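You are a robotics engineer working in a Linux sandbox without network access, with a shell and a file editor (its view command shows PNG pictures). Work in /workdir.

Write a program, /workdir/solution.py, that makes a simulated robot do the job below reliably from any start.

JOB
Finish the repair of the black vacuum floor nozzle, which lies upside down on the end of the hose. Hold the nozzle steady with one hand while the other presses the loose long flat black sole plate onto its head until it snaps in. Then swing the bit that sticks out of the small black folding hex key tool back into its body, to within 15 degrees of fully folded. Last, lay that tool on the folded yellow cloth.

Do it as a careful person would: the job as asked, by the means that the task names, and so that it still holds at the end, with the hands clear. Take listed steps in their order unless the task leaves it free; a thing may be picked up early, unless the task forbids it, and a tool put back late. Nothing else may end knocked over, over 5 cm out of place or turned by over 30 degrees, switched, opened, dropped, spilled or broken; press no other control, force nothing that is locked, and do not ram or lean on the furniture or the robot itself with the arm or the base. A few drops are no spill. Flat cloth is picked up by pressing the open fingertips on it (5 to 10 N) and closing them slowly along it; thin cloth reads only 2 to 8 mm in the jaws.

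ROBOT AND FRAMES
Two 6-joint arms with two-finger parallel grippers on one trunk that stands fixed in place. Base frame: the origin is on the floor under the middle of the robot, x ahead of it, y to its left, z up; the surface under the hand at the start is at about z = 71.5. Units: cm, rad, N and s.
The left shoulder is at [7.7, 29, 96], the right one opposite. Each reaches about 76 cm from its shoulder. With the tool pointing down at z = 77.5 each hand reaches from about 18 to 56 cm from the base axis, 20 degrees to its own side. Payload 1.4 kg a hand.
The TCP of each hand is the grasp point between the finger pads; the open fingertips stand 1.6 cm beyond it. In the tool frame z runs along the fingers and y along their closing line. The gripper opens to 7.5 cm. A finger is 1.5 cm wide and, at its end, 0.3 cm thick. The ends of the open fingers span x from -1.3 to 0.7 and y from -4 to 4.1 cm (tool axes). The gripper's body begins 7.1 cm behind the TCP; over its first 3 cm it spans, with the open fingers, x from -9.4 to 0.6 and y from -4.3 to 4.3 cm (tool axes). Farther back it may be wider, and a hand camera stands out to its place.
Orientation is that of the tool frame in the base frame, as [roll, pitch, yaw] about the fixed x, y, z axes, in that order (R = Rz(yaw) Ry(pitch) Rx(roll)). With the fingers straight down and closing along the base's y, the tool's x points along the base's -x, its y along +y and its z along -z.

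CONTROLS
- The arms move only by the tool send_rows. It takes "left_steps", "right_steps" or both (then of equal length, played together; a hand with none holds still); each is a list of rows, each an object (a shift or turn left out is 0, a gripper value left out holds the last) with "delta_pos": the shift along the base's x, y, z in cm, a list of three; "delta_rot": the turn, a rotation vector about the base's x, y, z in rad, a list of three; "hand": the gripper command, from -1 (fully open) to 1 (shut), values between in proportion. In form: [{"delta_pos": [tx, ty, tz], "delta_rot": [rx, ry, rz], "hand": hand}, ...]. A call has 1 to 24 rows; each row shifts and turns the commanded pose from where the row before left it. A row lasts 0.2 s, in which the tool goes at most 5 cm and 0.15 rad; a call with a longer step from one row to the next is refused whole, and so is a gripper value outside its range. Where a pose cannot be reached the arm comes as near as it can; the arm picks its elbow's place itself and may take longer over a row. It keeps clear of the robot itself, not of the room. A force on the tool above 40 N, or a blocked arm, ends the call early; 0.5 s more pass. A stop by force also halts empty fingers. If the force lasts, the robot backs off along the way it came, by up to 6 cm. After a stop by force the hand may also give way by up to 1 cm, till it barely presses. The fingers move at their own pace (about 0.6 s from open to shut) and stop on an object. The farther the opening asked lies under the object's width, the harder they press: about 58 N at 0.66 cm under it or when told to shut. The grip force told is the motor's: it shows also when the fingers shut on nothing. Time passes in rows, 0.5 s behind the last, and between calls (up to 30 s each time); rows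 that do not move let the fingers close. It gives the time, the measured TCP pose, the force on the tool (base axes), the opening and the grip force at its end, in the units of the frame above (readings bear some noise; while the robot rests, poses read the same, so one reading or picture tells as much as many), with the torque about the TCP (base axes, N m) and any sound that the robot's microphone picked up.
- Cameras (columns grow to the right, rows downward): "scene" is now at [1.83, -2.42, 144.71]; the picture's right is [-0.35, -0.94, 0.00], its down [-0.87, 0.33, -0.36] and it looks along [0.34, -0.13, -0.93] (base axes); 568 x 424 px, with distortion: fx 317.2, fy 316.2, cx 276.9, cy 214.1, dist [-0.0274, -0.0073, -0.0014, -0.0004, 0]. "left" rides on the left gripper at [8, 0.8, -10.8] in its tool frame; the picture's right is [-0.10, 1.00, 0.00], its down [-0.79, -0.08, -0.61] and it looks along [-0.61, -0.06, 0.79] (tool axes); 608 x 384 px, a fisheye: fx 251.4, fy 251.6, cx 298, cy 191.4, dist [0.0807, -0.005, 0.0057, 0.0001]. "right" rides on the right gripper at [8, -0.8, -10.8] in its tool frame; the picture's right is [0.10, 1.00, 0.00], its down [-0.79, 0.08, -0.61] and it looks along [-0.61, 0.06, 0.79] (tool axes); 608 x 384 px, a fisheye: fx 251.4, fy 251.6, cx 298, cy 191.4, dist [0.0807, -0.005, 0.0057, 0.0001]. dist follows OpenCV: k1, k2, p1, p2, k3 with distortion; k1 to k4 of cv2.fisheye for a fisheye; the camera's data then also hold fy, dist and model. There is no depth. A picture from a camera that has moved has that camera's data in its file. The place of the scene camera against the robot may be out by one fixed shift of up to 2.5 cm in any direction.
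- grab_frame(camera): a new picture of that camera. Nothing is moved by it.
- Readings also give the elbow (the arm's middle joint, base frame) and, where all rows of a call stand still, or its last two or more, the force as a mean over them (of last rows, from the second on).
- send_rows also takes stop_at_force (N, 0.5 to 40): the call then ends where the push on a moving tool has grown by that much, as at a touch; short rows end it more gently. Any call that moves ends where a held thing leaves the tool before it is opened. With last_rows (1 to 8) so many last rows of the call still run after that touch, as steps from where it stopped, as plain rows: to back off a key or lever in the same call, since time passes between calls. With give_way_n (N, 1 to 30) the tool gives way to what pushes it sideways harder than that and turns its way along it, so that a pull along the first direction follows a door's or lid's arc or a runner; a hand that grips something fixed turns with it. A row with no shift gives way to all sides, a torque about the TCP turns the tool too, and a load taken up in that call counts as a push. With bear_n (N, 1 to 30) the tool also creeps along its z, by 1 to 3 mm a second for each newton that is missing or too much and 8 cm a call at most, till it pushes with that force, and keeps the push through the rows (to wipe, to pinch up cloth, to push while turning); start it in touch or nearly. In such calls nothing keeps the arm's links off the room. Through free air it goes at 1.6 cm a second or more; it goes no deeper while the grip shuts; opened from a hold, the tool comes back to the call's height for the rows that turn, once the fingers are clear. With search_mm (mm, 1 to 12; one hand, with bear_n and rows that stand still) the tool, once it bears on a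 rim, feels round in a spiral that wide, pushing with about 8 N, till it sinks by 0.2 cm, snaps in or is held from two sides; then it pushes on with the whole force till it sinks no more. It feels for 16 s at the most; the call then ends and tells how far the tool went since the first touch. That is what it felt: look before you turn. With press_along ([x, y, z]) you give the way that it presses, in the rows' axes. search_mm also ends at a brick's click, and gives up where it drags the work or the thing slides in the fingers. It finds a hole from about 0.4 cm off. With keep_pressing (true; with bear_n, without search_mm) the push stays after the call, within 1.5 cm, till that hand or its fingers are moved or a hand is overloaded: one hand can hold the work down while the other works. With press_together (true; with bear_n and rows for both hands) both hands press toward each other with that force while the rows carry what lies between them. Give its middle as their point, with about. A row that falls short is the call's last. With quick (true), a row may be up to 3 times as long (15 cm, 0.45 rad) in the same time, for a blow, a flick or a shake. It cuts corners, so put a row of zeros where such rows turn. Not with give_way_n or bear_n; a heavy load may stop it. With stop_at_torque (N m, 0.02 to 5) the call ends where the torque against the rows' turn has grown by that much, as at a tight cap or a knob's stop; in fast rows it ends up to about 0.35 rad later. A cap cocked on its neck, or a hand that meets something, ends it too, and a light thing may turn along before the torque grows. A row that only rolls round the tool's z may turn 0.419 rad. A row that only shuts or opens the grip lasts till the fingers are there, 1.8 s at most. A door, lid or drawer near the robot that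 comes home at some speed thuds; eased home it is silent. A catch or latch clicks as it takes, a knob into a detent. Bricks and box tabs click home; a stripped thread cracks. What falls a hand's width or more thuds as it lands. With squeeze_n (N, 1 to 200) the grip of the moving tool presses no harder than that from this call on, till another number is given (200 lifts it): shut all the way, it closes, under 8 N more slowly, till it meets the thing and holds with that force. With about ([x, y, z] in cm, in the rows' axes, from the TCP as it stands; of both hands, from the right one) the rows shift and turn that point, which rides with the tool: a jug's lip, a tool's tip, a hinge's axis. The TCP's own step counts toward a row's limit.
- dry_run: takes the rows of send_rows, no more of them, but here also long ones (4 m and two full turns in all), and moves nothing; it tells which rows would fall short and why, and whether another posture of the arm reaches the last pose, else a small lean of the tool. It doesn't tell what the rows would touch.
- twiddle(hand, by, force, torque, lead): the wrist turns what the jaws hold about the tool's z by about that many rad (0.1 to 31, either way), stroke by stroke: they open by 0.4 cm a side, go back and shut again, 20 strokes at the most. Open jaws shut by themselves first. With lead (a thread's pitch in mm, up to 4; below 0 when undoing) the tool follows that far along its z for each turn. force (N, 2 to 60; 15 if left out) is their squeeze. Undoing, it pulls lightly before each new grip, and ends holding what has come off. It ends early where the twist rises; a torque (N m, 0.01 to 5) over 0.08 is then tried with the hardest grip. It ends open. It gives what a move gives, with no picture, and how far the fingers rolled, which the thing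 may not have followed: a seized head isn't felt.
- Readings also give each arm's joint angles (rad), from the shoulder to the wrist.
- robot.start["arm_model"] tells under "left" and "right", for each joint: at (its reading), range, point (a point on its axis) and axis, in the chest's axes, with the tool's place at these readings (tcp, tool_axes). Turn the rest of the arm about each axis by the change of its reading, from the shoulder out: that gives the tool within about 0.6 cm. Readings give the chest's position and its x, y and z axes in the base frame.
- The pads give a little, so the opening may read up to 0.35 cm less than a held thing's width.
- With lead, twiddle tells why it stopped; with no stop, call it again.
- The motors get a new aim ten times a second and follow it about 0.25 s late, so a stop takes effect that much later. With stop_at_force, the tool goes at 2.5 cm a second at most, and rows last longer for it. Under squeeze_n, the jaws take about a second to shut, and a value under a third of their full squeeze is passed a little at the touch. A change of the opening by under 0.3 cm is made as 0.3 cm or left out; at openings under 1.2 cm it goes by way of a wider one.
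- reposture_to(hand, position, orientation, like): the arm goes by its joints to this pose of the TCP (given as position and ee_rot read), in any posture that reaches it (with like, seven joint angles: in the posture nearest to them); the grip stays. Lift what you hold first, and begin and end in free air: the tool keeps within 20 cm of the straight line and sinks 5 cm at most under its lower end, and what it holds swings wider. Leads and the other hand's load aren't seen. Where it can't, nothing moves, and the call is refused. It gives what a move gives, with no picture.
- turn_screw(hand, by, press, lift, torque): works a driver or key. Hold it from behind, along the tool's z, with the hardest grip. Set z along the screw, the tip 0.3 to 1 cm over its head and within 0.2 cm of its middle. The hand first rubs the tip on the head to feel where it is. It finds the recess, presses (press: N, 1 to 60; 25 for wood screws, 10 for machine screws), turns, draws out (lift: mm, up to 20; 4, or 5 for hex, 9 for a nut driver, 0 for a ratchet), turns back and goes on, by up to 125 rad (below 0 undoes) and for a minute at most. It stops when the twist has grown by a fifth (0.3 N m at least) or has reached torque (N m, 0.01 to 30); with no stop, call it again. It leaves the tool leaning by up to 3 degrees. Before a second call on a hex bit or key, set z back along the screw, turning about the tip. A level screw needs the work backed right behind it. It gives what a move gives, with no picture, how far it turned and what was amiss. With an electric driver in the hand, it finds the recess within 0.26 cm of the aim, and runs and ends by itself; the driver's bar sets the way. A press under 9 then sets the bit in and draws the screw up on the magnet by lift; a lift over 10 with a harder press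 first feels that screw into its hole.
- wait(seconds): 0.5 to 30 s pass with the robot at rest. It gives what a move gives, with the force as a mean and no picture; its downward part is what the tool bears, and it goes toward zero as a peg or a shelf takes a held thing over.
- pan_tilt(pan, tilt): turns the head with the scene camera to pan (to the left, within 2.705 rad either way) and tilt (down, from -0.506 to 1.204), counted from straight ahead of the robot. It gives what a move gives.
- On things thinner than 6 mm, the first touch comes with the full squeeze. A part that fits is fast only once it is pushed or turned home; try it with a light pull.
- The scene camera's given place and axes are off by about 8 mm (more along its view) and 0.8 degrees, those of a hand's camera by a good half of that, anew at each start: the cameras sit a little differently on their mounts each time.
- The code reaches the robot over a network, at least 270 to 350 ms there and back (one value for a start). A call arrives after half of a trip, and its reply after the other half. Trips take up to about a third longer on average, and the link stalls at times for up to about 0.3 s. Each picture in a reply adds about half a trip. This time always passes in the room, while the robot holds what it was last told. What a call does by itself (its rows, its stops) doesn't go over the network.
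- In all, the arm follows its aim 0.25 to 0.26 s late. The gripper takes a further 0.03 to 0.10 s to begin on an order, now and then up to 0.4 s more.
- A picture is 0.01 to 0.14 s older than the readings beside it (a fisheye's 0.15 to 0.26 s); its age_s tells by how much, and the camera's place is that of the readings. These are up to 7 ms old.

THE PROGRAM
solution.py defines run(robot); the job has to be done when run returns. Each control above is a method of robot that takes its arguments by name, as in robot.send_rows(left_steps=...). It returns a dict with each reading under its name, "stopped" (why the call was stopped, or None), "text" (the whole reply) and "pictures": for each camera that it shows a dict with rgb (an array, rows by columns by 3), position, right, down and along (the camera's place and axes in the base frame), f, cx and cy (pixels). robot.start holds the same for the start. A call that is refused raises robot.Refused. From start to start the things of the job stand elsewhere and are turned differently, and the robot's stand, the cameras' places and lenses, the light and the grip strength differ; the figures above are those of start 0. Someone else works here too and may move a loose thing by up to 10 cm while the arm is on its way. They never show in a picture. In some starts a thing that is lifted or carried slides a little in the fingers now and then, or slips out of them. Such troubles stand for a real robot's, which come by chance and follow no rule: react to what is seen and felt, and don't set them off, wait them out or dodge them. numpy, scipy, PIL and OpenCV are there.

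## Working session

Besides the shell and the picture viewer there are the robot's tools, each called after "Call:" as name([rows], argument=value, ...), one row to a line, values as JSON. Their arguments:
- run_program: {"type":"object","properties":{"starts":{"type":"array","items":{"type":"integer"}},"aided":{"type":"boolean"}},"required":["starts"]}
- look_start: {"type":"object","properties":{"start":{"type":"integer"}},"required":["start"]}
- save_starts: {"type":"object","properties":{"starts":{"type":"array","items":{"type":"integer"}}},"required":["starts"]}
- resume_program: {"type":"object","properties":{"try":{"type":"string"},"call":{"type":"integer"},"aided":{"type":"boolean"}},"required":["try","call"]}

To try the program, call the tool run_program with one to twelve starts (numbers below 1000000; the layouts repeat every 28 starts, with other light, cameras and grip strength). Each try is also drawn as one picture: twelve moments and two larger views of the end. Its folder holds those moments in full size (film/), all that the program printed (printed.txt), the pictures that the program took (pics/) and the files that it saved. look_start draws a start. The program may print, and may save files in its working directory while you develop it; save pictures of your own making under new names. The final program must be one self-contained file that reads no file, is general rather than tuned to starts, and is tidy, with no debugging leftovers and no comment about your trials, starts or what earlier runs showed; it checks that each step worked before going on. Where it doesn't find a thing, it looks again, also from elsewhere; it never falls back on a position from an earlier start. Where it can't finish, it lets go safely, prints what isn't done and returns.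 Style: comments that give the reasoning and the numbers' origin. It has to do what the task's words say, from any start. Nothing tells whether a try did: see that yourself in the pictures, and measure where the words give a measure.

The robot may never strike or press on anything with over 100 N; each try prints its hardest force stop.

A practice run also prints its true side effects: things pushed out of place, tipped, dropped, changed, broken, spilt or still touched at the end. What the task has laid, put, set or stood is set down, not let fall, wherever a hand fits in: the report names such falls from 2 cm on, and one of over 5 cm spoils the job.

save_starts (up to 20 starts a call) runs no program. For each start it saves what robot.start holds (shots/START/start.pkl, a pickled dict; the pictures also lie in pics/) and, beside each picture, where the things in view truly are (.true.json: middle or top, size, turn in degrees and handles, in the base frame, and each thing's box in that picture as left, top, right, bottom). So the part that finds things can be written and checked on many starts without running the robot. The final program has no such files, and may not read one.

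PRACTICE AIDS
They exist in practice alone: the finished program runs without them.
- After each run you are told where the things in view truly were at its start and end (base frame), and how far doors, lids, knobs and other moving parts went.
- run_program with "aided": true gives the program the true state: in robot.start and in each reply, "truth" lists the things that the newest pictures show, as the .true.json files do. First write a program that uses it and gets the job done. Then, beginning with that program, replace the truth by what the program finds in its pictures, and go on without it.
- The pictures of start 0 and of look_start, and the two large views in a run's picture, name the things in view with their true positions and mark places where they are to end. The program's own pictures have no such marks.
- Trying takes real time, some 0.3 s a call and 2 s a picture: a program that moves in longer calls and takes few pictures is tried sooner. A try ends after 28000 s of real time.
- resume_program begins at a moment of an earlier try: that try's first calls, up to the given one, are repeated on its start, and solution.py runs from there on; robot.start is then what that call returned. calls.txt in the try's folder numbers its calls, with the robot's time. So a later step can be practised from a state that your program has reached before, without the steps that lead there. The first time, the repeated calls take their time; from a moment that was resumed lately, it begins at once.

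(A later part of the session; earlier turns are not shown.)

Call:
run_program(starts=[17,1010,1013,1015,1018,1019,1020,1024], aided=true)

```text
start 17: the program ran to its end; ended at 329 s after 217 calls; force stops 0; side effects: none; picture: runs/036_start17/film.png
truly, at the start (base frame, cm): vacuum floor nozzle middle [48.8, -1.5, 73.5], turned 105.0 degrees; nozzle head middle [57.2, 2.9, 72.8], turned to 0.0 degrees (shut -14.0, open 14.0); fold-out cross-head bit middle [51.0, -18.8, 72.5], turned to 178.0 degrees (shut 0.0, open 180.0); folding hex key tool middle [55.8, -21.0, 72.6], turned 67.0 degrees; folded cleaning cloth middle [43.1, -27.6, 72.5], turned -135.0 degrees; vacuum hose handle middle [34.3, -13.0, 73.4], turned 105.0 degrees; plastic chip middle [18.7, -26.2, 71.6], turned -165.0 degrees; steel parts dish middle [47.7, -44.2, 72.3], turned -131.0 degrees; near nozzle wheel middle [49.9, 3.4, 74.4], turned to 0.0 degrees (shut 0.0, open 360.0); far nozzle wheel middle [54.9, -4.0, 74.4], turned to 0.0 degrees (shut 0.0, open 360.0)
truly, at the end (base frame, cm): vacuum floor nozzle middle [48.8, -1.4, 73.5], turned 105.0 degrees; nozzle head middle [57.2, 3.0, 72.8], turned to 0.0 degrees (shut -14.0, open 14.0); folding hex key tool middle [42.6, -28.0, 74.6], turned -86.0 degrees; folded cleaning cloth middle [43.2, -28.2, 72.5], turned -135.0 degrees; six millimetre hex key middle [40.5, -28.8, 74.7], turned to 0.2 degrees (shut 0.0, open 180.0); five millimetre hex key middle [40.4, -27.9, 74.7], turned to 0.2 degrees (shut 0.0, open 180.0); four millimetre hex key middle [40.4, -27.3, 74.7], turned to 0.2 degrees (shut 0.0, open 180.0); steel parts dish middle [47.7, -44.2, 72.3], turned -131.0 degrees; vacuum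 hose handle middle [34.3, -13.0, 73.4], turned 105.0 degrees; plastic chip middle [33.0, -4.8, 71.6], turned -165.0 degrees
truly, parts that move: nozzle head turns from -14 (shut) to 14 (open) degrees: 0 at the start, 0 to 0.1 on the way, 0 at the end; fold-out cross-head bit turns from 0 (shut) to 180 (open) degrees: 178 at the start, 12.4 to 180 on the way, 12.5 at the end; near nozzle wheel turns from 0 (shut) to 360 (open) degrees: 0 at the start, 0 to 0 on the way, 0 at the end; far nozzle wheel turns from 0 (shut) to 360 (open) degrees: 0 at the start, 0 to 0 on the way, 0 at the end; two millimetre hex key turns from 0 (shut) to 180 (open) degrees: 0 at the start, 0 to 0.1 on the way, 0.1 at the end; three millimetre hex key turns from 0 (shut) to 180 (open) degrees: 0 at the start, 0 to 0.1 on the way, 0.1 at the end; four millimetre hex key turns from 0 (shut) to 180 (open) degrees: 0 at the start, 0 to 0.2 on the way, 0.2 at the end; five millimetre hex key turns from 0 (shut) to 180 (open) degrees: 0 at the start, 0 to 0.2 on the way, 0.2 at the end
Done: the sole plate is snapped in, and the folded tool lies on the cloth.

start 1010: the program ran to its end; ended at 543 s after 340 calls; force stops 0; side effects: none; picture: runs/036_start1010/film.png
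truly, at the start (base frame, cm): vacuum floor nozzle middle [48.8, -1.5, 73.5], turned 105.0 degrees; nozzle head middle [57.2, 2.9, 72.8], turned to 0.0 degrees (shut -14.0, open 14.0); fold-out cross-head bit middle [61.9, -21.8, 72.5], turned to 178.0 degrees (shut 0.0, open 180.0); folding hex key tool middle [61.7, -16.6, 72.6], turned -175.0 degrees; folded cleaning cloth middle [43.1, -27.6, 72.5], turned -135.0 degrees; vacuum hose handle middle [34.3, -13.0, 73.4], turned 105.0 degrees; plastic chip middle [18.7, -26.2, 71.6], turned -165.0 degrees; steel parts dish middle [47.7, -44.2, 72.3], turned -131.0 degrees; far nozzle wheel middle [54.9, -4.0, 74.4], turned to 0.0 degrees (shut 0.0, open 360.0); near nozzle wheel middle [49.9, 3.4, 74.4], turned to 0.0 degrees (shut 0.0, open 360.0)
truly, at the end (base frame, cm): vacuum floor nozzle middle [48.9, -1.5, 73.5], turned 106.0 degrees; nozzle head middle [57.3, 3.0, 72.8], turned to -0.0 degrees (shut -14.0, open 14.0); folding hex key tool middle [42.7, -27.9, 74.6], turned -87.0 degrees; folded cleaning cloth middle [42.9, -27.7, 72.5], turned -136.0 degrees; six millimetre hex key middle [40.6, -28.6, 74.7], turned to 0.2 degrees (shut 0.0, open 180.0); five millimetre hex key middle [40.6, -27.7, 74.7], turned to 0.2 degrees (shut 0.0, open 180.0); four millimetre hex key middle [40.6, -27.0, 74.6], turned to 0.6 degrees (shut 0.0, open 180.0); steel parts dish middle [47.7, -44.2, 72.3], turned -131.0 degrees; vacuum hose handle middle [34.4, -13.0, 73.4], turned 105.0 degrees; plastic chip middle [33.0, -4.8, 71.6], turned -165.0 degrees
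truly, parts that move: nozzle head turns from -14 (shut) to 14 (open) degrees: 0 at the start, -0.1 to 0.4 on the way, -0 at the end; fold-out cross-head bit turns from 0 (shut) to 180 (open) degrees: 178 at the start, 12.8 to 180 on the way, 12.9 at the end; far nozzle wheel turns from 0 (shut) to 360 (open) degrees: 0 at the start, 0 to 0 on the way, 0 at the end; near nozzle wheel turns from 0 (shut) to 360 (open) degrees: 0 at the start, 0 to 0 on the way, 0 at the end; six millimetre hex key turns from 0 (shut) to 180 (open) degrees: 0 at the start, 0 to 0.2 on the way, 0.2 at the end; five millimetre hex key turns from 0 (shut) to 180 (open) degrees: 0 at the start, 0 to 0.2 on the way, 0.2 at the end; four millimetre hex key turns from 0 (shut) to 180 (open) degrees: 0 at the start, 0 to 0.6 on the way, 0.6 at the end; two millimetre hex key turns from 0 (shut) to 180 (open) degrees: 0 at the start, 0 to 0.6 on the way, 0.6 at the end
snapping the sole plate in: stopped in row 3 (left hand): the held thing left the tool; the commanded pose is now the measured one
snapping the sole plate in: the right hand does not see the nozzle near [57.  4. 73.]
snapping the sole plate in: the right hand does not see the nozzle near [57.  3. 73.]
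folding the bit: stopped in row 3 (right hand): the held thing left the tool; the commanded pose is now the measured one
Done: the sole plate is snapped in, and the folded tool lies on the cloth.

start 1013: the program ran to its end; ended at 312 s after 200 calls; force stops 0; side effects: none; picture: runs/036_start1013/film.png
truly, at the start (base frame, cm): vacuum floor nozzle middle [45.2, 2.1, 73.5], turned 105.0 degrees; nozzle head middle [53.7, 6.5, 72.8], turned to 0.0 degrees (shut -14.0, open 14.0); fold-out cross-head bit middle [58.7, -17.9, 72.5], turned to 178.0 degrees (shut 0.0, open 180.0); folding hex key tool middle [56.2, -13.2, 72.6], turned -150.0 degrees; folded cleaning cloth middle [39.6, -24.0, 72.5], turned -135.0 degrees; vacuum hose handle middle [30.8, -9.4, 73.4], turned 105.0 degrees; six millimetre hex key middle [54.7, -11.7, 72.7], turned to 0.0 degrees (shut 0.0, open 180.0); plastic chip middle [15.2, -22.7, 71.6], turned -165.0 degrees; far nozzle wheel middle [51.4, -0.5, 74.4], turned to 0.0 degrees (shut 0.0, open 360.0); steel parts dish middle [44.2, -40.7, 72.3], turned -131.0 degrees; near nozzle wheel middle [46.4, 6.9, 74.4], turned to 0.0 degrees (shut 0.0, open 360.0); black hand vacuum plug middle [71.1, -28.6, 73.4], turned 110.0 degrees
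truly, at the end (base frame, cm): vacuum floor nozzle middle [45.3, 2.2, 73.5], turned 105.0 degrees; nozzle head middle [53.7, 6.6, 72.8], turned to -0.0 degrees (shut -14.0, open 14.0); fold-out cross-head bit middle [37.8, -24.3, 74.3], turned to 12.9 degrees (shut 0.0, open 180.0); folding hex key tool middle [39.2, -24.3, 74.6], turned 99.0 degrees; folded cleaning cloth middle [39.6, -24.0, 72.5], turned -135.0 degrees; two millimetre hex key middle [37.3, -25.5, 74.7], turned to 0.1 degrees (shut 0.0, open 180.0); three millimetre hex key middle [37.0, -23.7, 74.7], turned to 0.1 degrees (shut 0.0, open 180.0); steel parts dish middle [44.2, -40.7, 72.3], turned -131.0 degrees; five millimetre hex key middle [41.4, -24.3, 74.7], turned to 0.1 degrees (shut 0.0, open 180.0); six millimetre hex key middle [41.2, -23.4, 74.7], turned to 0.1 degrees (shut 0.0, open 180.0); plastic chip middle [15.2, -22.7, 71.6], turned -165.0 degrees; vacuum hose handle middle [30.9, -9.3, 73.4], turned 105.0 degrees
truly, parts that move: nozzle head turns from -14 (shut) to 14 (open) degrees: 0 at the start, 0 to 0 on the way, -0 at the end; fold-out cross-head bit turns from 0 (shut) to 180 (open) degrees: 178 at the start, 12.8 to 180 on the way, 12.9 at the end; six millimetre hex key turns from 0 (shut) to 180 (open) degrees: 0 at the start, 0 to 0.1 on the way, 0.1 at the end; far nozzle wheel turns from 0 (shut) to 360 (open) degrees: 0 at the start, 0 to 0 on the way, 0 at the end; near nozzle wheel turns from 0 (shut) to 360 (open) degrees: 0 at the start, 0 to 0 on the way, 0 at the end; five millimetre hex key turns from 0 (shut) to 180 (open) degrees: 0 at the start, 0 to 0.1 on the way, 0.1 at the end; four millimetre hex key turns from 0 (shut) to 180 (open) degrees: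 0 at the start, 0 to 0.1 on the way, 0.1 at the end; three millimetre hex key turns from 0 (shut) to 180 (open) degrees: 0 at the start, 0 to 0.1 on the way, 0.1 at the end
Done: the sole plate is snapped in, and the folded tool lies on the cloth.

start 1015: the program ran to its end; ended at 292 s after 183 calls; force stops 0; side effects: none; picture: runs/036_start1015/film.png
truly, at the start (base frame, cm): vacuum floor nozzle middle [45.2, 2.1, 73.5], turned 105.0 degrees; nozzle head middle [53.7, 6.5, 72.8], turned to 0.0 degrees (shut -14.0, open 14.0); fold-out cross-head bit middle [58.9, -9.7, 72.5], turned to 178.0 degrees (shut 0.0, open 180.0); folding hex key tool middle [54.7, -12.9, 72.6], turned -51.0 degrees; folded cleaning cloth middle [39.6, -24.0, 72.5], turned -135.0 degrees; near nozzle wheel middle [46.4, 6.9, 74.4], turned to 0.0 degrees (shut 0.0, open 360.0); far nozzle wheel middle [51.4, -0.5, 74.4], turned to 0.0 degrees (shut 0.0, open 360.0); vacuum hose handle middle [30.8, -9.4, 73.4], turned 105.0 degrees; nozzle sole plate middle [63.0, 14.9, 72.0], turned -135.0 degrees; six millimetre hex key middle [53.4, -14.7, 72.7], turned to 0.0 degrees (shut 0.0, open 180.0); steel parts dish middle [44.2, -40.7, 72.3], turned -131.0 degrees; hand vacuum dust cup middle [75.1, 10.9, 76.8], turned -140.0 degrees; clear-handled screwdriver middle [76.3, 17.2, 72.0], turned -144.0 degrees
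truly, at the end (base frame, cm): vacuum floor nozzle middle [45.3, 2.0, 73.5], turned 105.0 degrees; nozzle head middle [53.8, 6.4, 72.8], turned to -0.0 degrees (shut -14.0, open 14.0); fold-out cross-head bit middle [37.5, -23.9, 74.3], turned to 12.0 degrees (shut 0.0, open 180.0); folding hex key tool middle [38.9, -23.9, 74.6], turned 98.0 degrees; folded cleaning cloth middle [39.6, -24.0, 72.5], turned -135.0 degrees; two millimetre hex key middle [37.0, -25.1, 74.7], turned to 0.1 degrees (shut 0.0, open 180.0); steel parts dish middle [44.2, -40.7, 72.3], turned -131.0 degrees; three millimetre hex key middle [36.7, -23.2, 74.7], turned to 0.1 degrees (shut 0.0, open 180.0); five millimetre hex key middle [41.0, -23.9, 74.7], turned to 0.1 degrees (shut 0.0, open 180.0); six millimetre hex key middle [40.9, -23.0, 74.7], turned to 0.1 degrees (shut 0.0, open 180.0); vacuum hose handle middle [30.8, -9.5, 73.4], turned 105.0 degrees
truly, parts that move: nozzle head turns from -14 (shut) to 14 (open) degrees: 0 at the start, 0 to 0 on the way, -0 at the end; fold-out cross-head bit turns from 0 (shut) to 180 (open) degrees: 178 at the start, 11.9 to 180 on the way, 12 at the end; near nozzle wheel turns from 0 (shut) to 360 (open) degrees: 0 at the start, 0 to 0 on the way, 0 at the end; far nozzle wheel turns from 0 (shut) to 360 (open) degrees: 0 at the start, 0 to 0 on the way, 0 at the end; six millimetre hex key turns from 0 (shut) to 180 (open) degrees: 0 at the start, 0 to 0.1 on the way, 0.1 at the end; five millimetre hex key turns from 0 (shut) to 180 (open) degrees: 0 at the start, 0 to 0.1 on the way, 0.1 at the end; hand vacuum switch turns from -11 (shut) to 11 (open) degrees: -11 at the start, -11 to -11 on the way, -11 at the end; four millimetre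 hex key turns from 0 (shut) to 180 (open) degrees: 0 at the start, 0 to 0.1 on the way, 0.1 at the end
Done: the sole plate is snapped in, and the folded tool lies on the cloth.

start 1018: the program ran to its end; ended at 946 s after 523 calls; force stops 1, the hardest at 40 N; side effects: none; picture: runs/036_start1018/film.png
truly, at the start (base frame, cm): vacuum floor nozzle middle [45.2, 2.1, 73.5], turned 105.0 degrees; nozzle head middle [53.7, 6.5, 72.8], turned to 0.0 degrees (shut -14.0, open 14.0); fold-out cross-head bit middle [59.4, -19.1, 72.5], turned to 178.0 degrees (shut 0.0, open 180.0); folding hex key tool middle [58.9, -13.8, 72.6], turned -172.0 degrees; folded cleaning cloth middle [39.6, -24.0, 72.5], turned -135.0 degrees; vacuum hose handle middle [30.8, -9.4, 73.4], turned 105.0 degrees; plastic chip middle [15.2, -22.7, 71.6], turned -165.0 degrees; steel parts dish middle [44.2, -40.7, 72.3], turned -131.0 degrees; six millimetre hex key middle [58.0, -11.8, 72.7], turned to 0.0 degrees (shut 0.0, open 180.0); far nozzle wheel middle [51.4, -0.5, 74.4], turned to 0.0 degrees (shut 0.0, open 360.0); five millimetre hex key middle [58.9, -11.7, 72.7], turned to 0.0 degrees (shut 0.0, open 180.0); near nozzle wheel middle [46.4, 6.9, 74.4], turned to 0.0 degrees (shut 0.0, open 360.0)
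truly, at the end (base frame, cm): vacuum floor nozzle middle [44.7, 3.5, 73.5], turned 106.0 degrees; nozzle head middle [53.1, 8.1, 72.8], turned to -0.0 degrees (shut -14.0, open 14.0); fold-out cross-head bit middle [59.4, -19.1, 72.5], turned to 178.0 degrees (shut 0.0, open 180.0); folding hex key tool middle [58.9, -13.8, 72.6], turned -172.0 degrees; folded cleaning cloth middle [39.6, -24.0, 72.5], turned -135.0 degrees; steel parts dish middle [44.2, -40.7, 72.3], turned -131.0 degrees; plastic chip middle [15.2, -22.7, 71.6], turned -165.0 degrees; vacuum hose handle middle [30.7, -8.5, 73.4], turned 107.0 degrees; near nozzle wheel middle [45.8, 8.4, 74.4], turned to 0.0 degrees (shut 0.0, open 360.0)
truly, parts that move: nozzle head turns from -14 (shut) to 14 (open) degrees: 0 at the start, 0 to 0 on the way, -0 at the end; fold-out cross-head bit turns from 0 (shut) to 180 (open) degrees: 178 at the start, 178 to 178 on the way, 178 at the end; six millimetre hex key turns from 0 (shut) to 180 (open) degrees: 0 at the start, 0 to 0 on the way, 0 at the end; far nozzle wheel turns from 0 (shut) to 360 (open) degrees: 0 at the start, 0 to 0 on the way, 0 at the end; five millimetre hex key turns from 0 (shut) to 180 (open) degrees: 0 at the start, 0 to 0 on the way, 0 at the end; near nozzle wheel turns from 0 (shut) to 360 (open) degrees: 0 at the start, 0 to 0 on the way, 0 at the end; four millimetre hex key turns from 0 (shut) to 180 (open) degrees: 0 at the start, 0 to 0 on the way, 0 at the end; two millimetre hex key turns from 0 (shut) to 180 (open) degrees: 0 at the start, 0 to 0 on the way, 0 at the end
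snapping the sole plate in: stopped in row 2 (left hand): the force on the tool passed its limit at 40 N (the readings are from after the stop); the commanded pose is now the measured one
snapping the sole plate in: the sole plate does not show on the head
snapping the sole plate in: the sole plate does not show on the head
snapping the sole plate in: the sole plate does not show on the head
snapping the sole plate in: the sole plate does not show on the head
snapping the sole plate in: the sole plate does not show on the head
snapping the sole plate in: the sole plate does not show on the head
snapping the sole plate in: the sole plate does not show on the head
snapping the sole plate in: the sole plate does not show on the head
snapping the sole plate in: the sole plate does not show on the head
Not done: snapping the sole plate in, folding the bit, laying the tool on the cloth.

start 1019: the program ran to its end; ended at 285 s after 181 calls; force stops 0; side effects: none; picture: runs/036_start1019/film.png
truly, at the start (base frame, cm): vacuum floor nozzle middle [41.7, -1.5, 73.5], turned 105.0 degrees; nozzle head middle [50.2, 2.9, 72.8], turned to 0.0 degrees (shut -14.0, open 14.0); folding hex key tool middle [54.7, -16.0, 72.6], turned -50.0 degrees; folded cleaning cloth middle [36.1, -27.6, 72.5], turned -135.0 degrees; near nozzle wheel middle [42.9, 3.4, 74.4], turned to 0.0 degrees (shut 0.0, open 360.0); far nozzle wheel middle [47.9, -4.0, 74.4], turned to 0.0 degrees (shut 0.0, open 360.0); steel parts dish middle [40.7, -44.2, 72.3], turned -131.0 degrees; vacuum hose handle middle [27.3, -13.0, 73.4], turned 105.0 degrees; six millimetre hex key middle [53.5, -17.9, 72.7], turned to 0.0 degrees (shut 0.0, open 180.0); grit crumb by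 the sockets middle [46.1, -47.8, 71.8], turned 105.0 degrees; grit crumb by the sockets middle [44.8, -49.7, 71.8], turned 77.0 degrees; black hand vacuum plug middle [67.5, -32.2, 73.4], turned 110.0 degrees; nozzle sole plate middle [59.5, 11.4, 72.0], turned -135.0 degrees; hand vacuum dust cup middle [71.6, 7.3, 76.8], turned -140.0 degrees; clear-handled screwdriver middle [72.8, 13.6, 72.0], turned -144.0 degrees; hand vacuum switch middle [77.0, 0.8, 86.4], turned to -11.0 degrees (shut -11.0, open 11.0)
truly, at the end (base frame, cm): vacuum floor nozzle middle [41.7, -1.3, 73.5], turned 106.0 degrees; nozzle head middle [50.1, 3.1, 72.8], turned to 0.1 degrees (shut -14.0, open 14.0); folding hex key tool middle [35.0, -27.9, 74.6], turned -85.0 degrees; folded cleaning cloth middle [36.1, -27.6, 72.5], turned -135.0 degrees; six millimetre hex key middle [33.0, -28.7, 74.7], turned to 0.1 degrees (shut 0.0, open 180.0); five millimetre hex key middle [32.9, -27.8, 74.7], turned to 0.1 degrees (shut 0.0, open 180.0); four millimetre hex key middle [32.9, -27.2, 74.7], turned to 0.1 degrees (shut 0.0, open 180.0); steel parts dish middle [40.7, -44.2, 72.3], turned -131.0 degrees; vacuum hose handle middle [27.3, -12.9, 73.4], turned 105.0 degrees
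truly, parts that move: nozzle head turns from -14 (shut) to 14 (open) degrees: 0 at the start, 0 to 0.1 on the way, 0.1 at the end; near nozzle wheel turns from 0 (shut) to 360 (open) degrees: 0 at the start, 0 to 0 on the way, 0 at the end; far nozzle wheel turns from 0 (shut) to 360 (open) degrees: 0 at the start, 0 to 0 on the way, 0 at the end; six millimetre hex key turns from 0 (shut) to 180 (open) degrees: 0 at the start, 0 to 0.1 on the way, 0.1 at the end; hand vacuum switch turns from -11 (shut) to 11 (open) degrees: -11 at the start, -11 to -11 on the way, -11 at the end; fold-out cross-head bit turns from 0 (shut) to 180 (open) degrees: 178 at the start, 12.3 to 180 on the way, 12.4 at the end; four millimetre hex key turns from 0 (shut) to 180 (open) degrees: 0 at the start, 0 to 0.1 on the way, 0.1 at the end; five millimetre hex key turns from 0 (shut) to 180 (open) degrees: 0 at the start, 0 to 0.1 on the way, 0.1 at the end
Done: the sole plate is snapped in, and the folded tool lies on the cloth.

start 1020: the program ran to its end; ended at 327 s after 208 calls; force stops 0; side effects: none; picture: runs/036_start1020/film.png
truly, at the start (base frame, cm): vacuum floor nozzle middle [48.8, -1.5, 73.5], turned 105.0 degrees; nozzle head middle [57.2, 2.9, 72.8], turned to 0.0 degrees (shut -14.0, open 14.0); fold-out cross-head bit middle [57.7, -28.6, 72.5], turned to 178.0 degrees (shut 0.0, open 180.0); folding hex key tool middle [59.4, -23.6, 72.6], turned 164.0 degrees; folded cleaning cloth middle [43.1, -27.6, 72.5], turned -135.0 degrees; vacuum hose handle middle [34.3, -13.0, 73.4], turned 105.0 degrees; plastic chip middle [18.7, -26.2, 71.6], turned -165.0 degrees; steel parts dish middle [47.7, -44.2, 72.3], turned -131.0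 degrees; far nozzle wheel middle [54.9, -4.0, 74.4], turned to 0.0 degrees (shut 0.0, open 360.0); near nozzle wheel middle [49.9, 3.4, 74.4], turned to 0.0 degrees (shut 0.0, open 360.0); black hand vacuum plug middle [74.6, -32.2, 73.4], turned 110.0 degrees
truly, at the end (base frame, cm): vacuum floor nozzle middle [48.6, -0.9, 73.5], turned 106.0 degrees; nozzle head middle [57.0, 3.6, 72.8], turned to -0.0 degrees (shut -14.0, open 14.0); folding hex key tool middle [41.5, -27.5, 74.6], turned -82.0 degrees; folded cleaning cloth middle [43.0, -27.0, 72.5], turned -134.0 degrees; six millimetre hex key middle [39.5, -28.4, 74.7], turned to 0.1 degrees (shut 0.0, open 180.0); five millimetre hex key middle [39.4, -27.5, 74.7], turned to 0.1 degrees (shut 0.0, open 180.0); four millimetre hex key middle [39.3, -26.9, 74.7], turned to 0.1 degrees (shut 0.0, open 180.0); steel parts dish middle [47.7, -44.2, 72.3], turned -131.0 degrees; vacuum hose handle middle [34.3, -12.6, 73.4], turned 106.0 degrees
truly, parts that move: nozzle head turns from -14 (shut) to 14 (open) degrees: 0 at the start, 0 to 0 on the way, -0 at the end; fold-out cross-head bit turns from 0 (shut) to 180 (open) degrees: 178 at the start, 12.7 to 180 on the way, 12.8 at the end; far nozzle wheel turns from 0 (shut) to 360 (open) degrees: 0 at the start, 0 to 0 on the way, 0 at the end; near nozzle wheel turns from 0 (shut) to 360 (open) degrees: 0 at the start, 0 to 0 on the way, 0 at the end; fan speed knob turns from 0 (shut) to 100 (open) degrees: 0 at the start, 0 to 0 on the way, 0 at the end; six millimetre hex key turns from 0 (shut) to 180 (open) degrees: 0 at the start, 0 to 0.1 on the way, 0.1 at the end; five millimetre hex key turns from 0 (shut) to 180 (open) degrees: 0 at the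 start, 0 to 0.1 on the way, 0.1 at the end; four millimetre hex key turns from 0 (shut) to 180 (open) degrees: 0 at the start, 0 to 0.1 on the way, 0.1 at the end
Done: the sole plate is snapped in, and the folded tool lies on the cloth.

start 1024: the program ran to its end; ended at 327 s after 218 calls; force stops 0; side effects: none; picture: runs/036_start1024/film.png
truly, at the start (base frame, cm): vacuum floor nozzle middle [41.7, -1.5, 73.5], turned 105.0 degrees; nozzle head middle [50.2, 2.9, 72.8], turned to 0.0 degrees (shut -14.0, open 14.0); folding hex key tool middle [59.4, -16.9, 72.6], turned 97.0 degrees; folded cleaning cloth middle [36.1, -27.6, 72.5], turned -135.0 degrees; near nozzle wheel middle [42.9, 3.4, 74.4], turned to 0.0 degrees (shut 0.0, open 360.0); far nozzle wheel middle [47.9, -4.0, 74.4], turned to 0.0 degrees (shut 0.0, open 360.0); vacuum hose handle middle [27.3, -13.0, 73.4], turned 105.0 degrees; nozzle sole plate middle [59.5, 11.4, 72.0], turned -135.0 degrees; steel parts dish middle [40.7, -44.2, 72.3], turned -131.0 degrees; hand vacuum dust cup middle [71.6, 7.3, 76.8], turned -140.0 degrees; clear-handled screwdriver middle [72.8, 13.6, 72.0], turned -144.0 degrees
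truly, at the end (base frame, cm): vacuum floor nozzle middle [41.6, -1.1, 73.5], turned 105.0 degrees; nozzle head middle [50.1, 3.2, 72.8], turned to -0.0 degrees (shut -14.0, open 14.0); fold-out cross-head bit middle [34.4, -27.5, 74.3], turned to 12.8 degrees (shut 0.0, open 180.0); folding hex key tool middle [35.8, -27.6, 74.6], turned 96.0 degrees; folded cleaning cloth middle [36.0, -27.6, 72.5], turned -135.0 degrees; two millimetre hex key middle [33.9, -28.7, 74.7], turned to 0.1 degrees (shut 0.0, open 180.0); three millimetre hex key middle [33.7, -26.8, 74.7], turned to 0.1 degrees (shut 0.0, open 180.0); steel parts dish middle [40.7, -44.2, 72.3], turned -131.0 degrees; five millimetre hex key middle [38.0, -27.6, 74.7], turned to 0.1 degrees (shut 0.0, open 180.0); six millimetre hex key middle [37.9, -26.7, 74.7], turned to 0.1 degrees (shut 0.0, open 180.0); vacuum hose handle middle [27.2, -12.7, 73.4], turned 106.0 degrees
truly, parts that move: nozzle head turns from -14 (shut) to 14 (open) degrees: 0 at the start, 0 to 0 on the way, -0 at the end; near nozzle wheel turns from 0 (shut) to 360 (open) degrees: 0 at the start, 0 to 0 on the way, 0 at the end; far nozzle wheel turns from 0 (shut) to 360 (open) degrees: 0 at the start, 0 to 0 on the way, 0 at the end; fold-out cross-head bit turns from 0 (shut) to 180 (open) degrees: 178 at the start, 12.7 to 180 on the way, 12.8 at the end; two millimetre hex key turns from 0 (shut) to 180 (open) degrees: 0 at the start, 0 to 0.1 on the way, 0.1 at the end; fan speed knob turns from 0 (shut) to 100 (open) degrees: 0 at the start, 0 to 0 on the way, 0 at the end; three millimetre hex key turns from 0 (shut) to 180 (open) degrees: 0 at the start, 0 to 0.1 on the way, 0.1 at the end; six millimetre hex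 key turns from 0 (shut) to 180 (open) degrees: 0 at the start, 0 to 0.1 on the way, 0.1 at the end
Done: the sole plate is snapped in, and the folded tool lies on the cloth.
```

```bash
cd /workdir; ls; wc -l src/*.py; cat runs/036_start1018/out.txt | head -80
```

```text
__pycache__
dev
pics
runs
shots
solution.py
src
start0
tab.py
view
   86 src/10_base.py
  205 src/20_arm.py
   61 src/30_shapes.py
  304 src/40_vision.py
  110 src/50_find.py
  186 src/60_plate.py
  208 src/70_tool.py
   42 src/80_cloth.py
   42 src/90_run.py
 1244 total
camera left 0.59 [-0.32 -0.06 -0.36]
camera right 0.61 [-0.07  0.74  0.6 ]
22 scene nozzle 0.93 [53.73  5.06 73.52] -55.8 tw [ 0. -0. -0.] err [ 1.21 -0.78 -0.58] 0.2
24 scene sole plate 0.90 [62.95 13.43 70.85] 125.0 tw [-0.  0. -0.] 
29 neck nozzle 0.67 [53.77  7.4  74.  ] -55.2 tw [-2.  -0.9 -0.1] err [-0.71  0.56 -0.1 ] 0.8
37 over sole plate 0.88 [63.55 14.7  71.12] -54.6 tw [-0.4  2.4  0.4] err [ 0.47  0.34 -0.38] 1.4
37 over nozzle 0.88 [54.1   6.35 73.72] -54.1 tw [-0.4  2.4  0.4] err [ 0.65  0.17 -0.38] 1.9
grip [-6.   0.   1.6] [  0. -20.   0.]
40 bare nozzle 0.83 [53.75  6.19 74.49] -54.6 tw [-1.   2.3  0.5] err [ 0.59 -0.21  0.39] 1.4
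40 bare sole plate 0.86 [62.77 14.25 71.89] -56.2 tw [-1.1  2.3  0.5] err [ 0.42 -0.55  0.39] -0.2
42 pre sole plate 0.78 [63.51 14.78 71.62] -54.5 tw [-1.1  2.5  0.3] err [0.38 0.35 0.12] 1.5
touch [-5.93 -0.11  1.91] [-6.   0.   1.6]
held 0.83 [-6.15 -0.08  2.  ] [-0.04 -0.26  0.72]
56 held sole plate 0.83 [60.55 13.14 74.9 ] -54.9 tw [-1.2  2.3  0.4] err [0.58 0.03 0.3 ] 1.1
71 top nozzle 0.81 [53.74  6.14 74.13] -54.2 tw [-0.9  1.2  0.5] err [ 0.63 -0.25  0.03] 1.8
71 top TRUE plate in head [-0.28 -0.05  0.  ] -0.0
   marks [-0.15  1.1 ] 0.91 [-11.9   -0.25] 0.87
   offset [-0.15 -0.08 -0.15]
   touch at [-14.67 -10.43  -0.29]
   press [-0.73 -0.17  2.36] [ 1.4 -0.8 21. ] 
   bear [-0.69  0.36 -0.63] [-0.89 -0.31  2.11] [ 1.7 -0.8 24.3] 
   bear [-0.69  0.36 -0.63] [-1.01 -0.26  2.08] [ 1.8 -0.3 26.6] 
   bear [-0.69  0.36 -0.63] [-1.07 -0.33  2.03] [ 0.6  0.4 28.5] 
89 top nozzle 0.77 [53.81  6.5  74.12] -53.9 tw [-0.6  1.2  0.4] err [0.37 0.01 0.02] 2.1
89 top TRUE plate in head [-0.78 -0.08 -0.2 ] -0.0
   marks [-0.8   1.05] 0.92 [-12.35  -0.35] 0.85
   offset [-0.6  -0.18 -0.2 ]
   nudge -0.5 [0.6  0.26 0.  ]
   touch at [-14.61 -10.51  -0.18]
105 top nozzle 0.89 [53.81  6.52 74.19] -53.9 tw [-0.5  1.1  0.4] err [0.35 0.02 0.09] 2.1
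105 top TRUE plate in head [-0.5  -0.02 -0.2 ] -0.0
   marks [-0.45  1.15] 0.9 [-12.1  -0.2] 0.86
   offset [-0.35 -0.03 -0.1 ]
   nudge -0.5 [0.35 0.13 0.  ]
   touch at [-14.63 -10.49  -0.15]
119 !! ['slide', 'nudge_plate'] None stopped in row 2 (left hand): the force on the tool passed its limit at 40 N (the readings are from after the stop); the commanded pose is now the measured one
snapping the sole plate in: stopped in row 2 (left hand): the force on the tool passed its limit at 40 N (the readings are from after the stop); the commanded pose is now the measured one
131 scene nozzle 0.89 [53.65  7.76 73.89] -55.6 tw [ 0. -0. -0.] err [-0.76  0.58 -0.21] 0.4
152 neck nozzle 0.54 [53.71  7.71 74.27] -54.8 tw [-1.5 -1.3 -0.1] err [-0.69  0.6   0.17] 1.2
163 top nozzle 0.74 [53.87  6.52 74.16] -53.2 tw [0.  2.  1.7] err [0.47 0.01 0.06] 2.8
163 top TRUE plate in head [-0.56 -0.11 -0.2 ] -0.0
   marks [-8.7 -2.6] 0.34 [-15.4  -4.4] -0.08
snapping the sole plate in: the sole plate does not show on the head
175 scene nozzle 0.88 [53.88  7.84 73.98] -55.5 tw [ 0. -0. -0.] err [-0.63  0.76 -0.12] 0.5
196 neck nozzle 0.51 [53.72  7.82 74.28] -54.8 tw [-1.4 -1.4 -0.2] err [-0.7   0.62  0.18] 1.2
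207 top nozzle 0.67 [53.9   6.75 74.13] -52.4 tw [0.4 2.7 2.4] err [0.51 0.14 0.03] 3.6
207 top TRUE plate in head [-0.47 -0.16 -0.2 ] -0.0
   marks [-8.35  0.2 ] 0.36 [-15.4  -4.4] -0.09
snapping the sole plate in: the sole plate does not show on the head
220 scene nozzle 0.89 [53.9   7.93 73.99] -55.3 tw [ 0. -0. -0.] err [-0.47  0.8  -0.11] 0.7
241 neck nozzle 0.53 [53.67  7.92 74.26] -54.7 tw [-1.5 -1.4 -0.3] err [-0.59  0.6   0.16] 1.3
251 top nozzle 0.71 [53.95  7.12 74.12] -51.0 tw [0.7 3.  3.4] err [0.46 0.34 0.02] 4.2
251 top TRUE plate in head [-0.42 -0.08 -0.2 ] -0.8
   marks [-8.15  0.15] 0.38 [-15.4  -4.4] -0.16
snapping the sole plate in: the sole plate does not show on the head
263 scene nozzle 0.89 [53.63  8.13 74.18] -55.3 tw [ 0. -0. -0.] err [-0.55  0.67  0.08] -0.1
284 neck nozzle 0.54 [53.62  8.2  74.28] -54.6 tw [-1.3 -1.1 -0.3] err [-0.61  0.7   0.18] 0.6
295 top nozzle 0.71 [53.91  7.31 74.14] -50.4 tw [0.8 2.9 3.9] err [0.43 0.45 0.04] 4.8
295 top TRUE plate in head [-0.5  -0.02 -0.2 ] 0.2
   marks [-8.25  0.25] 0.36 [-15.4  -4.4] -0.11
snapping the sole plate in: the sole plate does not show on the head
307 scene nozzle 0.89 [53.62  8.42 74.17] -55.0 tw [ 0. -0. -0.] err [-0.65  0.85  0.07] 0.1
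328 neck nozzle 0.53 [53.5   8.26 74.32] -54.5 tw [-1.4 -1.5 -0.4] err [-0.59  0.66  0.22] 0.7
339 top nozzle 0.70 [54.    7.48 74.14] -49.4 tw [0.8 3.2 4.9] err [0.42 0.56 0.04] 5.8
339 top TRUE plate in head [-0.5  -0.02 -0.2 ] 0.2
   marks [3.3 1.3] 0.38 [-7.75  0.5 ] 0.55
snapping the sole plate in: the sole plate does not show on the head
351 scene nozzle 0.89 [53.61  8.32 74.15] -55.1 tw [ 0. -0. -0.] err [-0.5   0.72  0.05] 0.1
372 neck nozzle 0.51 [53.44  8.34 74.24] -54.6 tw [-1.6 -1.4 -0.4] err [-0.61  0.59  0.14] 0.6
383 top nozzle 0.71 [54.02  7.7  74.12] -48.5 tw [1.  3.1 5.7] err [0.47 0.67 0.02] 6.7
383 top TRUE plate in head [-0.42 -0.08 -0.2 ] 0.2
   marks [-8.75 -2.55] 0.36 [-15.4  -4.4] -0.05
snapping the sole plate in: the sole plate does not show on the head
395 scene nozzle 0.88 [53.42  8.53 74.18] -54.9 tw [ 0. -0. -0.] err [-0.55  0.66  0.08] 0.3
416 neck nozzle 0.52 [53.37  8.52 74.24] -54.4 tw [-1.6 -1.4 -0.4] err [-0.57  0.6   0.14] 0.8
426 top nozzle 0.67 [54.04  7.83 74.12] -48.0 tw [1.  3.1 6. ] err [0.46 0.7  0.02] 7.2
426 top TRUE plate in head [-0.47 -0.16 -0.2 ] 0.2
   marks [-8.7  -2.55] 0.36 [-15.4  -4.4] -0.1
snapping the sole plate in: the sole plate does not show on the head
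438 scene nozzle 0.86 [53.32  8.62 74.24] -54.9 tw [-0. -0. -0.] err [-0.6   0.56  0.14] 0.3
```

```bash
cd /workdir; cat src/10_base.py src/20_arm.py
```

```text
"""Snap the sole plate onto the nozzle, fold the hex key tool, lay it on the cloth.

Lengths are in cm, forces in N, named angles (heading, tilt, lean) in degrees.
"""
import copy
from collections import Counter, namedtuple

import cv2
import numpy as np
from scipy.spatial.transform import Rotation

TABLE = 71.5  # height of the work top, from the task; contacts are found by touch
WORKPLACE = ((48, 0), 40)  # middle and radius of all that the hands can get at
RIGHT_SIDE = ((46, -18), 30)  # the same for the right hand alone
UP = np.array([0.0, 0.0, 1.0])


class Trouble(Exception):
    """A step did not turn out as it should; the text says what was seen or felt."""


class Undone(Trouble):
    """The result of the step before has not lasted."""


# ---------------------------------------------------------------- geometry

def turn(vector):
    """Rotation matrix of a rotation vector (rad)."""
    return Rotation.from_rotvec(vector).as_matrix()


def turn_between(start, end):
    """Rotation vector (rad, base axes) that takes one orientation to another."""
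    return Rotation.from_matrix(end @ start.T).as_rotvec()


def yawed(heading):
    return turn(np.radians(heading) * UP)


def heading_of(vector):
    return np.degrees(np.arctan2(vector[1], vector[0]))


def wrapped(angle, period=360.0):
    return (angle + period / 2) % period - period / 2


def pointing(heading, tilt=0.0, lean=0.0):
    """Hand orientation: fingers down, then tilted toward the heading and leant to its left.

    The jaws close across the heading. The camera rides behind the fingers, and
    the gripper's body stands out ahead of them.
    """
    return (yawed(heading) @ turn([np.radians(lean), 0, 0]) @ turn([0, -np.radians(tilt), 0])
            @ np.diag([-1.0, 1.0, -1.0]))


class Pose(namedtuple("Pose", "p R")):
    """A place and an orientation; a @ b is b, given in a's frame, in the outer frame."""

    def __matmul__(self, other):
        return Pose(self.at(other.p), self.R @ other.R)

    def at(self, points):
        return np.asarray(points, float) @ self.R.T + self.p

    def local(self, points):
        return (np.asarray(points, float) - self.p) @ self.R

    def inverse(self):
        return Pose(-self.p @ self.R, self.R.T)

    def shifted(self, offset):
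        return Pose(self.p + offset, self.R)

    @property
    def heading(self):
        return heading_of(self.R[:, 0])


def lying(x, y, z, heading):
    return Pose(np.array([x, y, z], float), yawed(heading))


# ---------------------------------------------------------------- arms

JOINTS = [0, 1, 3, 4, 5, 6]  # the third of the seven readings is a fixed dummy
STIFFNESS = np.array([80.0, 80.0, 80.0, 10.0, 10.0, 10.0])  # N m/rad: motor torque over joint lag
JAW_SPAN = 7.5
MAX_ROWS = 24
MAX_LEAD = 2.0  # more than the joints' sag and friction need; at 2 to 6 N/cm it keeps a blocked hand gentle
REST = {"delta_pos": [0, 0, 0]}


def row_between(start, end, count=1):
    """The row that, played count times, leads from one pose to the other."""
    return {"delta_pos": ((end.p - start.p) / count).tolist(),
            "delta_rot": (turn_between(start.R, end.R) / count).tolist()}


class Arm:
    """One arm. Rows shift the commanded pose ("aim"), which the soft joints trail."""

    def __init__(self, rig, side):
        self.rig, self.side = rig, side
        model = rig.reading["arm_model"][side]
        chest = np.array(rig.reading["chest position"])
        self.home = np.array(model["at"])[JOINTS]
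        self.limits = np.array(model["range"])[JOINTS]
        self.points = np.array(model["point"])[JOINTS] + chest
        axes = np.array(model["axis"])[JOINTS]
        self.axes = axes / np.linalg.norm(axes, axis=1, keepdims=True)
        self.tool = Pose(np.array(model["tcp"]) + chest,
                         Rotation.from_matrix(np.array(model["tool_axes"]).T).as_matrix())
        self.aim = self.pose
        self.twist = np.eye(3)  # how the hand was last seen to be turned from its reading
        self.camera_shift = np.zeros(3)  # in the tool frame: where its camera truly sits against the given place
        self.haven = self.aim  # an aim at which what the jaws hold rests on the table

    def read(self, name):
        return np.array(self.rig.reading[f"{self.side}_{name}"], float)

    @property
    def pose(self):
        return Pose(self.read("position"), Rotation.from_euler("xyz", self.read("ee_rot")).as_matrix())

    @property
    def width(self):
        return float(self.read("width"))

    @property
    def joints(self):
        return self.read("joint angles")[JOINTS]

    def outward(self, point):
        """Heading from the shoulder's upright axis to a point."""
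        return heading_of(point - self.points[0])

    def forward(self, joints):
        """Tool pose at these joint angles, and its Jacobian (m and rad per rad)."""
        frame = Pose(np.zeros(3), np.eye(3))
        points, axes = [], []
        for point, axis, change in zip(self.points, self.axes, joints - self.home):
            points.append(frame.at(point))
            axes.append(frame.R @ axis)
            R = turn(axis * change)
            frame = frame @ Pose(point - R @ point, R)
        pose = frame @ self.tool
        return pose, np.vstack([np.cross(axes, (pose.p - points) / 100).T, np.transpose(axes)])

    def solve(self, pose, joints=None):
        """Joint angles for a pose (damped least squares), or None if it is out of reach."""
        joints = self.home.copy() if joints is None else joints
        weight = np.array([100, 100, 100, 20, 20, 20.0])  # 1 rad counts as 20 cm, the hand's length
        for _ in range(60):
            now, jacobian = self.forward(joints)
            error = np.r_[pose.p - now.p, 20 * turn_between(now.R, pose.R)]
            if np.linalg.norm(error) < 0.02:
                return joints
            J = jacobian * weight[:, None]
            step = J.T @ np.linalg.solve(J @ J.T + np.eye(6), error)
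            joints = np.clip(joints + step * min(1, 0.4 / np.abs(step).max()), *self.limits.T)
        return None

    def reaches(self, *poses):
        """True with room to spare (1.5 cm farther out, 0.05 rad inside each joint's range) and clear of the robot."""
        way = [self.aim]
        for pose in poses:
            joints = self.solve(pose.shifted(1.5 * yawed(self.outward(pose.p))[:, 0]))
            if joints is None or np.abs(joints[:, None] - self.limits).min() < 0.05 or self.solve(pose) is None:
                return False
            way += self.route(way[-1], pose, MAX_ROWS // len(poses))
        return self.may_follow(way[1:])

    def may_follow(self, poses):
        rows = [row_between(*pair) for pair in zip([self.aim] + poses, poses)]
        return "every row is in reach" in self.rig.call("dry_run", **{f"{self.side}_steps": rows})["text"]

    def route(self, start, end, count=None):
        """Poses from start to end, even in the joints so that each is in reach, and never below both."""
        first, last = self.solve(start, self.joints), self.solve(end)
        if last is None:
            raise Trouble(f"the {self.side} hand cannot reach {np.round(end.p)}")
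        first = self.joints if first is None else first
        count = count or int(np.abs(last - first).max() / 0.1) + 1
        way = [self.forward(first + (last - first) * k / count)[0] for k in range(1, count)]
        return [via.shifted(UP * max(0, min(start.p[2], end.p[2]) - via.p[2])) for via in way] + [end]

    def send(self, rows, **options):
        """Play rows; a stop, or a row that falls short, leaves the aim where the hand is."""
        for first in range(0, len(rows), MAX_ROWS):
            part = rows[first:first + MAX_ROWS]
            reply = self.rig.call("send_rows", **{f"{self.side}_steps": part}, **options)
            for row in part:
                self.aim = Pose(self.aim.p + row.get("delta_pos", 0),
                                turn(row.get("delta_rot", np.zeros(3))) @ self.aim.R)
            short = [line for line in reply["text"].splitlines() if "out of reach" in line]
            if reply["stopped"] or short:
                self.aim = self.pose
                raise Trouble(reply["stopped"] or short[0])

    def follow(self, poses, step=3.5, rest=1, **options):
        """Move the aim through these poses in straight lines, then rest for some rows."""
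        rows = []
        for start, end in zip([self.aim] + poses, poses):
            count = int(max(np.linalg.norm(end.p - start.p) / step,
                            np.linalg.norm(turn_between(start.R, end.R)) / 0.13)) + 1
            rows += [row_between(start, end, count)] * count
        self.send(rows + [REST] * rest, **options)

    def go(self, pose, **options):
        self.follow([pose], **options)

    def travel(self, pose, rest=2):
        """A long move through free air. The rest lets the fisheye's picture, 0.26 s old at most, catch up."""
        self.follow(self.route(self.aim, pose), rest=rest)

    def settle(self, pose, within=0.15):
        """Go to a nearby pose, nudging the aim till the reading, which sag and friction hold off it, is there."""
        for _ in range(7):
            shift, rotation = pose.p - self.pose.p, turn_between(self.pose.R, pose.R)
            if np.linalg.norm(shift) < within and np.linalg.norm(rotation) < within / 15:
                return
            lead = self.aim.p + shift - pose.p
            lead *= min(1, MAX_LEAD / (np.linalg.norm(lead) + 1e-9))
            self.go(Pose(pose.p + lead, turn(rotation) @ self.aim.R), step=2)
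        if np.linalg.norm(pose.p - self.pose.p) > within + 0.5:
            raise Trouble(f"the {self.side} hand is held {np.linalg.norm(pose.p - self.pose.p):.1f} cm off its goal")

    def rise(self, height):
        """Lift straight up by at least this much."""
        top = self.pose.p[2] + height
        for _ in range(3):
            if self.pose.p[2] < top - 0.15:
                self.go(self.aim.shifted(UP * (top + 0.2 - self.pose.p[2])), step=2)

    def pressing(self, force, aim):
        """The aim that adds a straight downward push to a given one. Aiming lower alone would push outward too."""
        joints = self.solve(aim, self.joints)
        if joints is not None:
            return self.forward(joints - force * self.forward(joints)[1][2] / STIFFNESS)[0]
        raise Trouble(f"the {self.side} hand is at the end of its reach")

    def retake_aim(self):
        """After bear_n has crept by an untold way, name the pose outright. The hand must be in free air."""
        self.aim = self.pose.shifted(0.5 * UP)
        self.rig.call("reposture_to", hand=self.side, position=self.aim.p.tolist(),
                      orientation=self.read("ee_rot").tolist(), like=self.read("joint angles").tolist())

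    def open(self, width=JAW_SPAN):
        self.send([{"hand": 1 - 2 * width / JAW_SPAN}, REST])

    def shut(self, squeeze):
        self.haven = self.aim
        self.send([{"hand": 1}] + [REST] * 5, squeeze_n=squeeze)
        return self.width


class Rig:
    """The robot, its latest readings and its two arms."""

    def __init__(self, robot):
        self.robot, self.reading = robot, dict(robot.start)
        self.left, self.right = Arm(self, "left"), Arm(self, "right")
        self.sounds = ""  # all that the microphone has picked up
        self.misses = Counter()  # for each thing: how often a hand has not found it where it was said to be
        self.scene_shift = np.zeros(3)  # brings the scene camera into agreement with the right hand's

    def call(self, control, **arguments):
        try:
            reply = getattr(self.robot, control)(**arguments)
        except self.robot.Refused as refusal:
            raise Trouble(f"{control} was refused: {refusal}") from refusal
        self.reading.update(reply)
        self.sounds += str(reply.get("heard") or "")
        return reply

    def look(self, camera):
        picture = self.call("grab_frame", camera=camera)["pictures"][camera]
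        arm = getattr(self, camera, None)
        if arm:
            return View(picture, arm.pose.R @ arm.camera_shift, arm.pose, arm.width)
        return View(picture, self.scene_shift)

    def scan(self, pan, tilt):
        self.call("pan_tilt", pan=pan, tilt=tilt)
        return self.look("scene")
```

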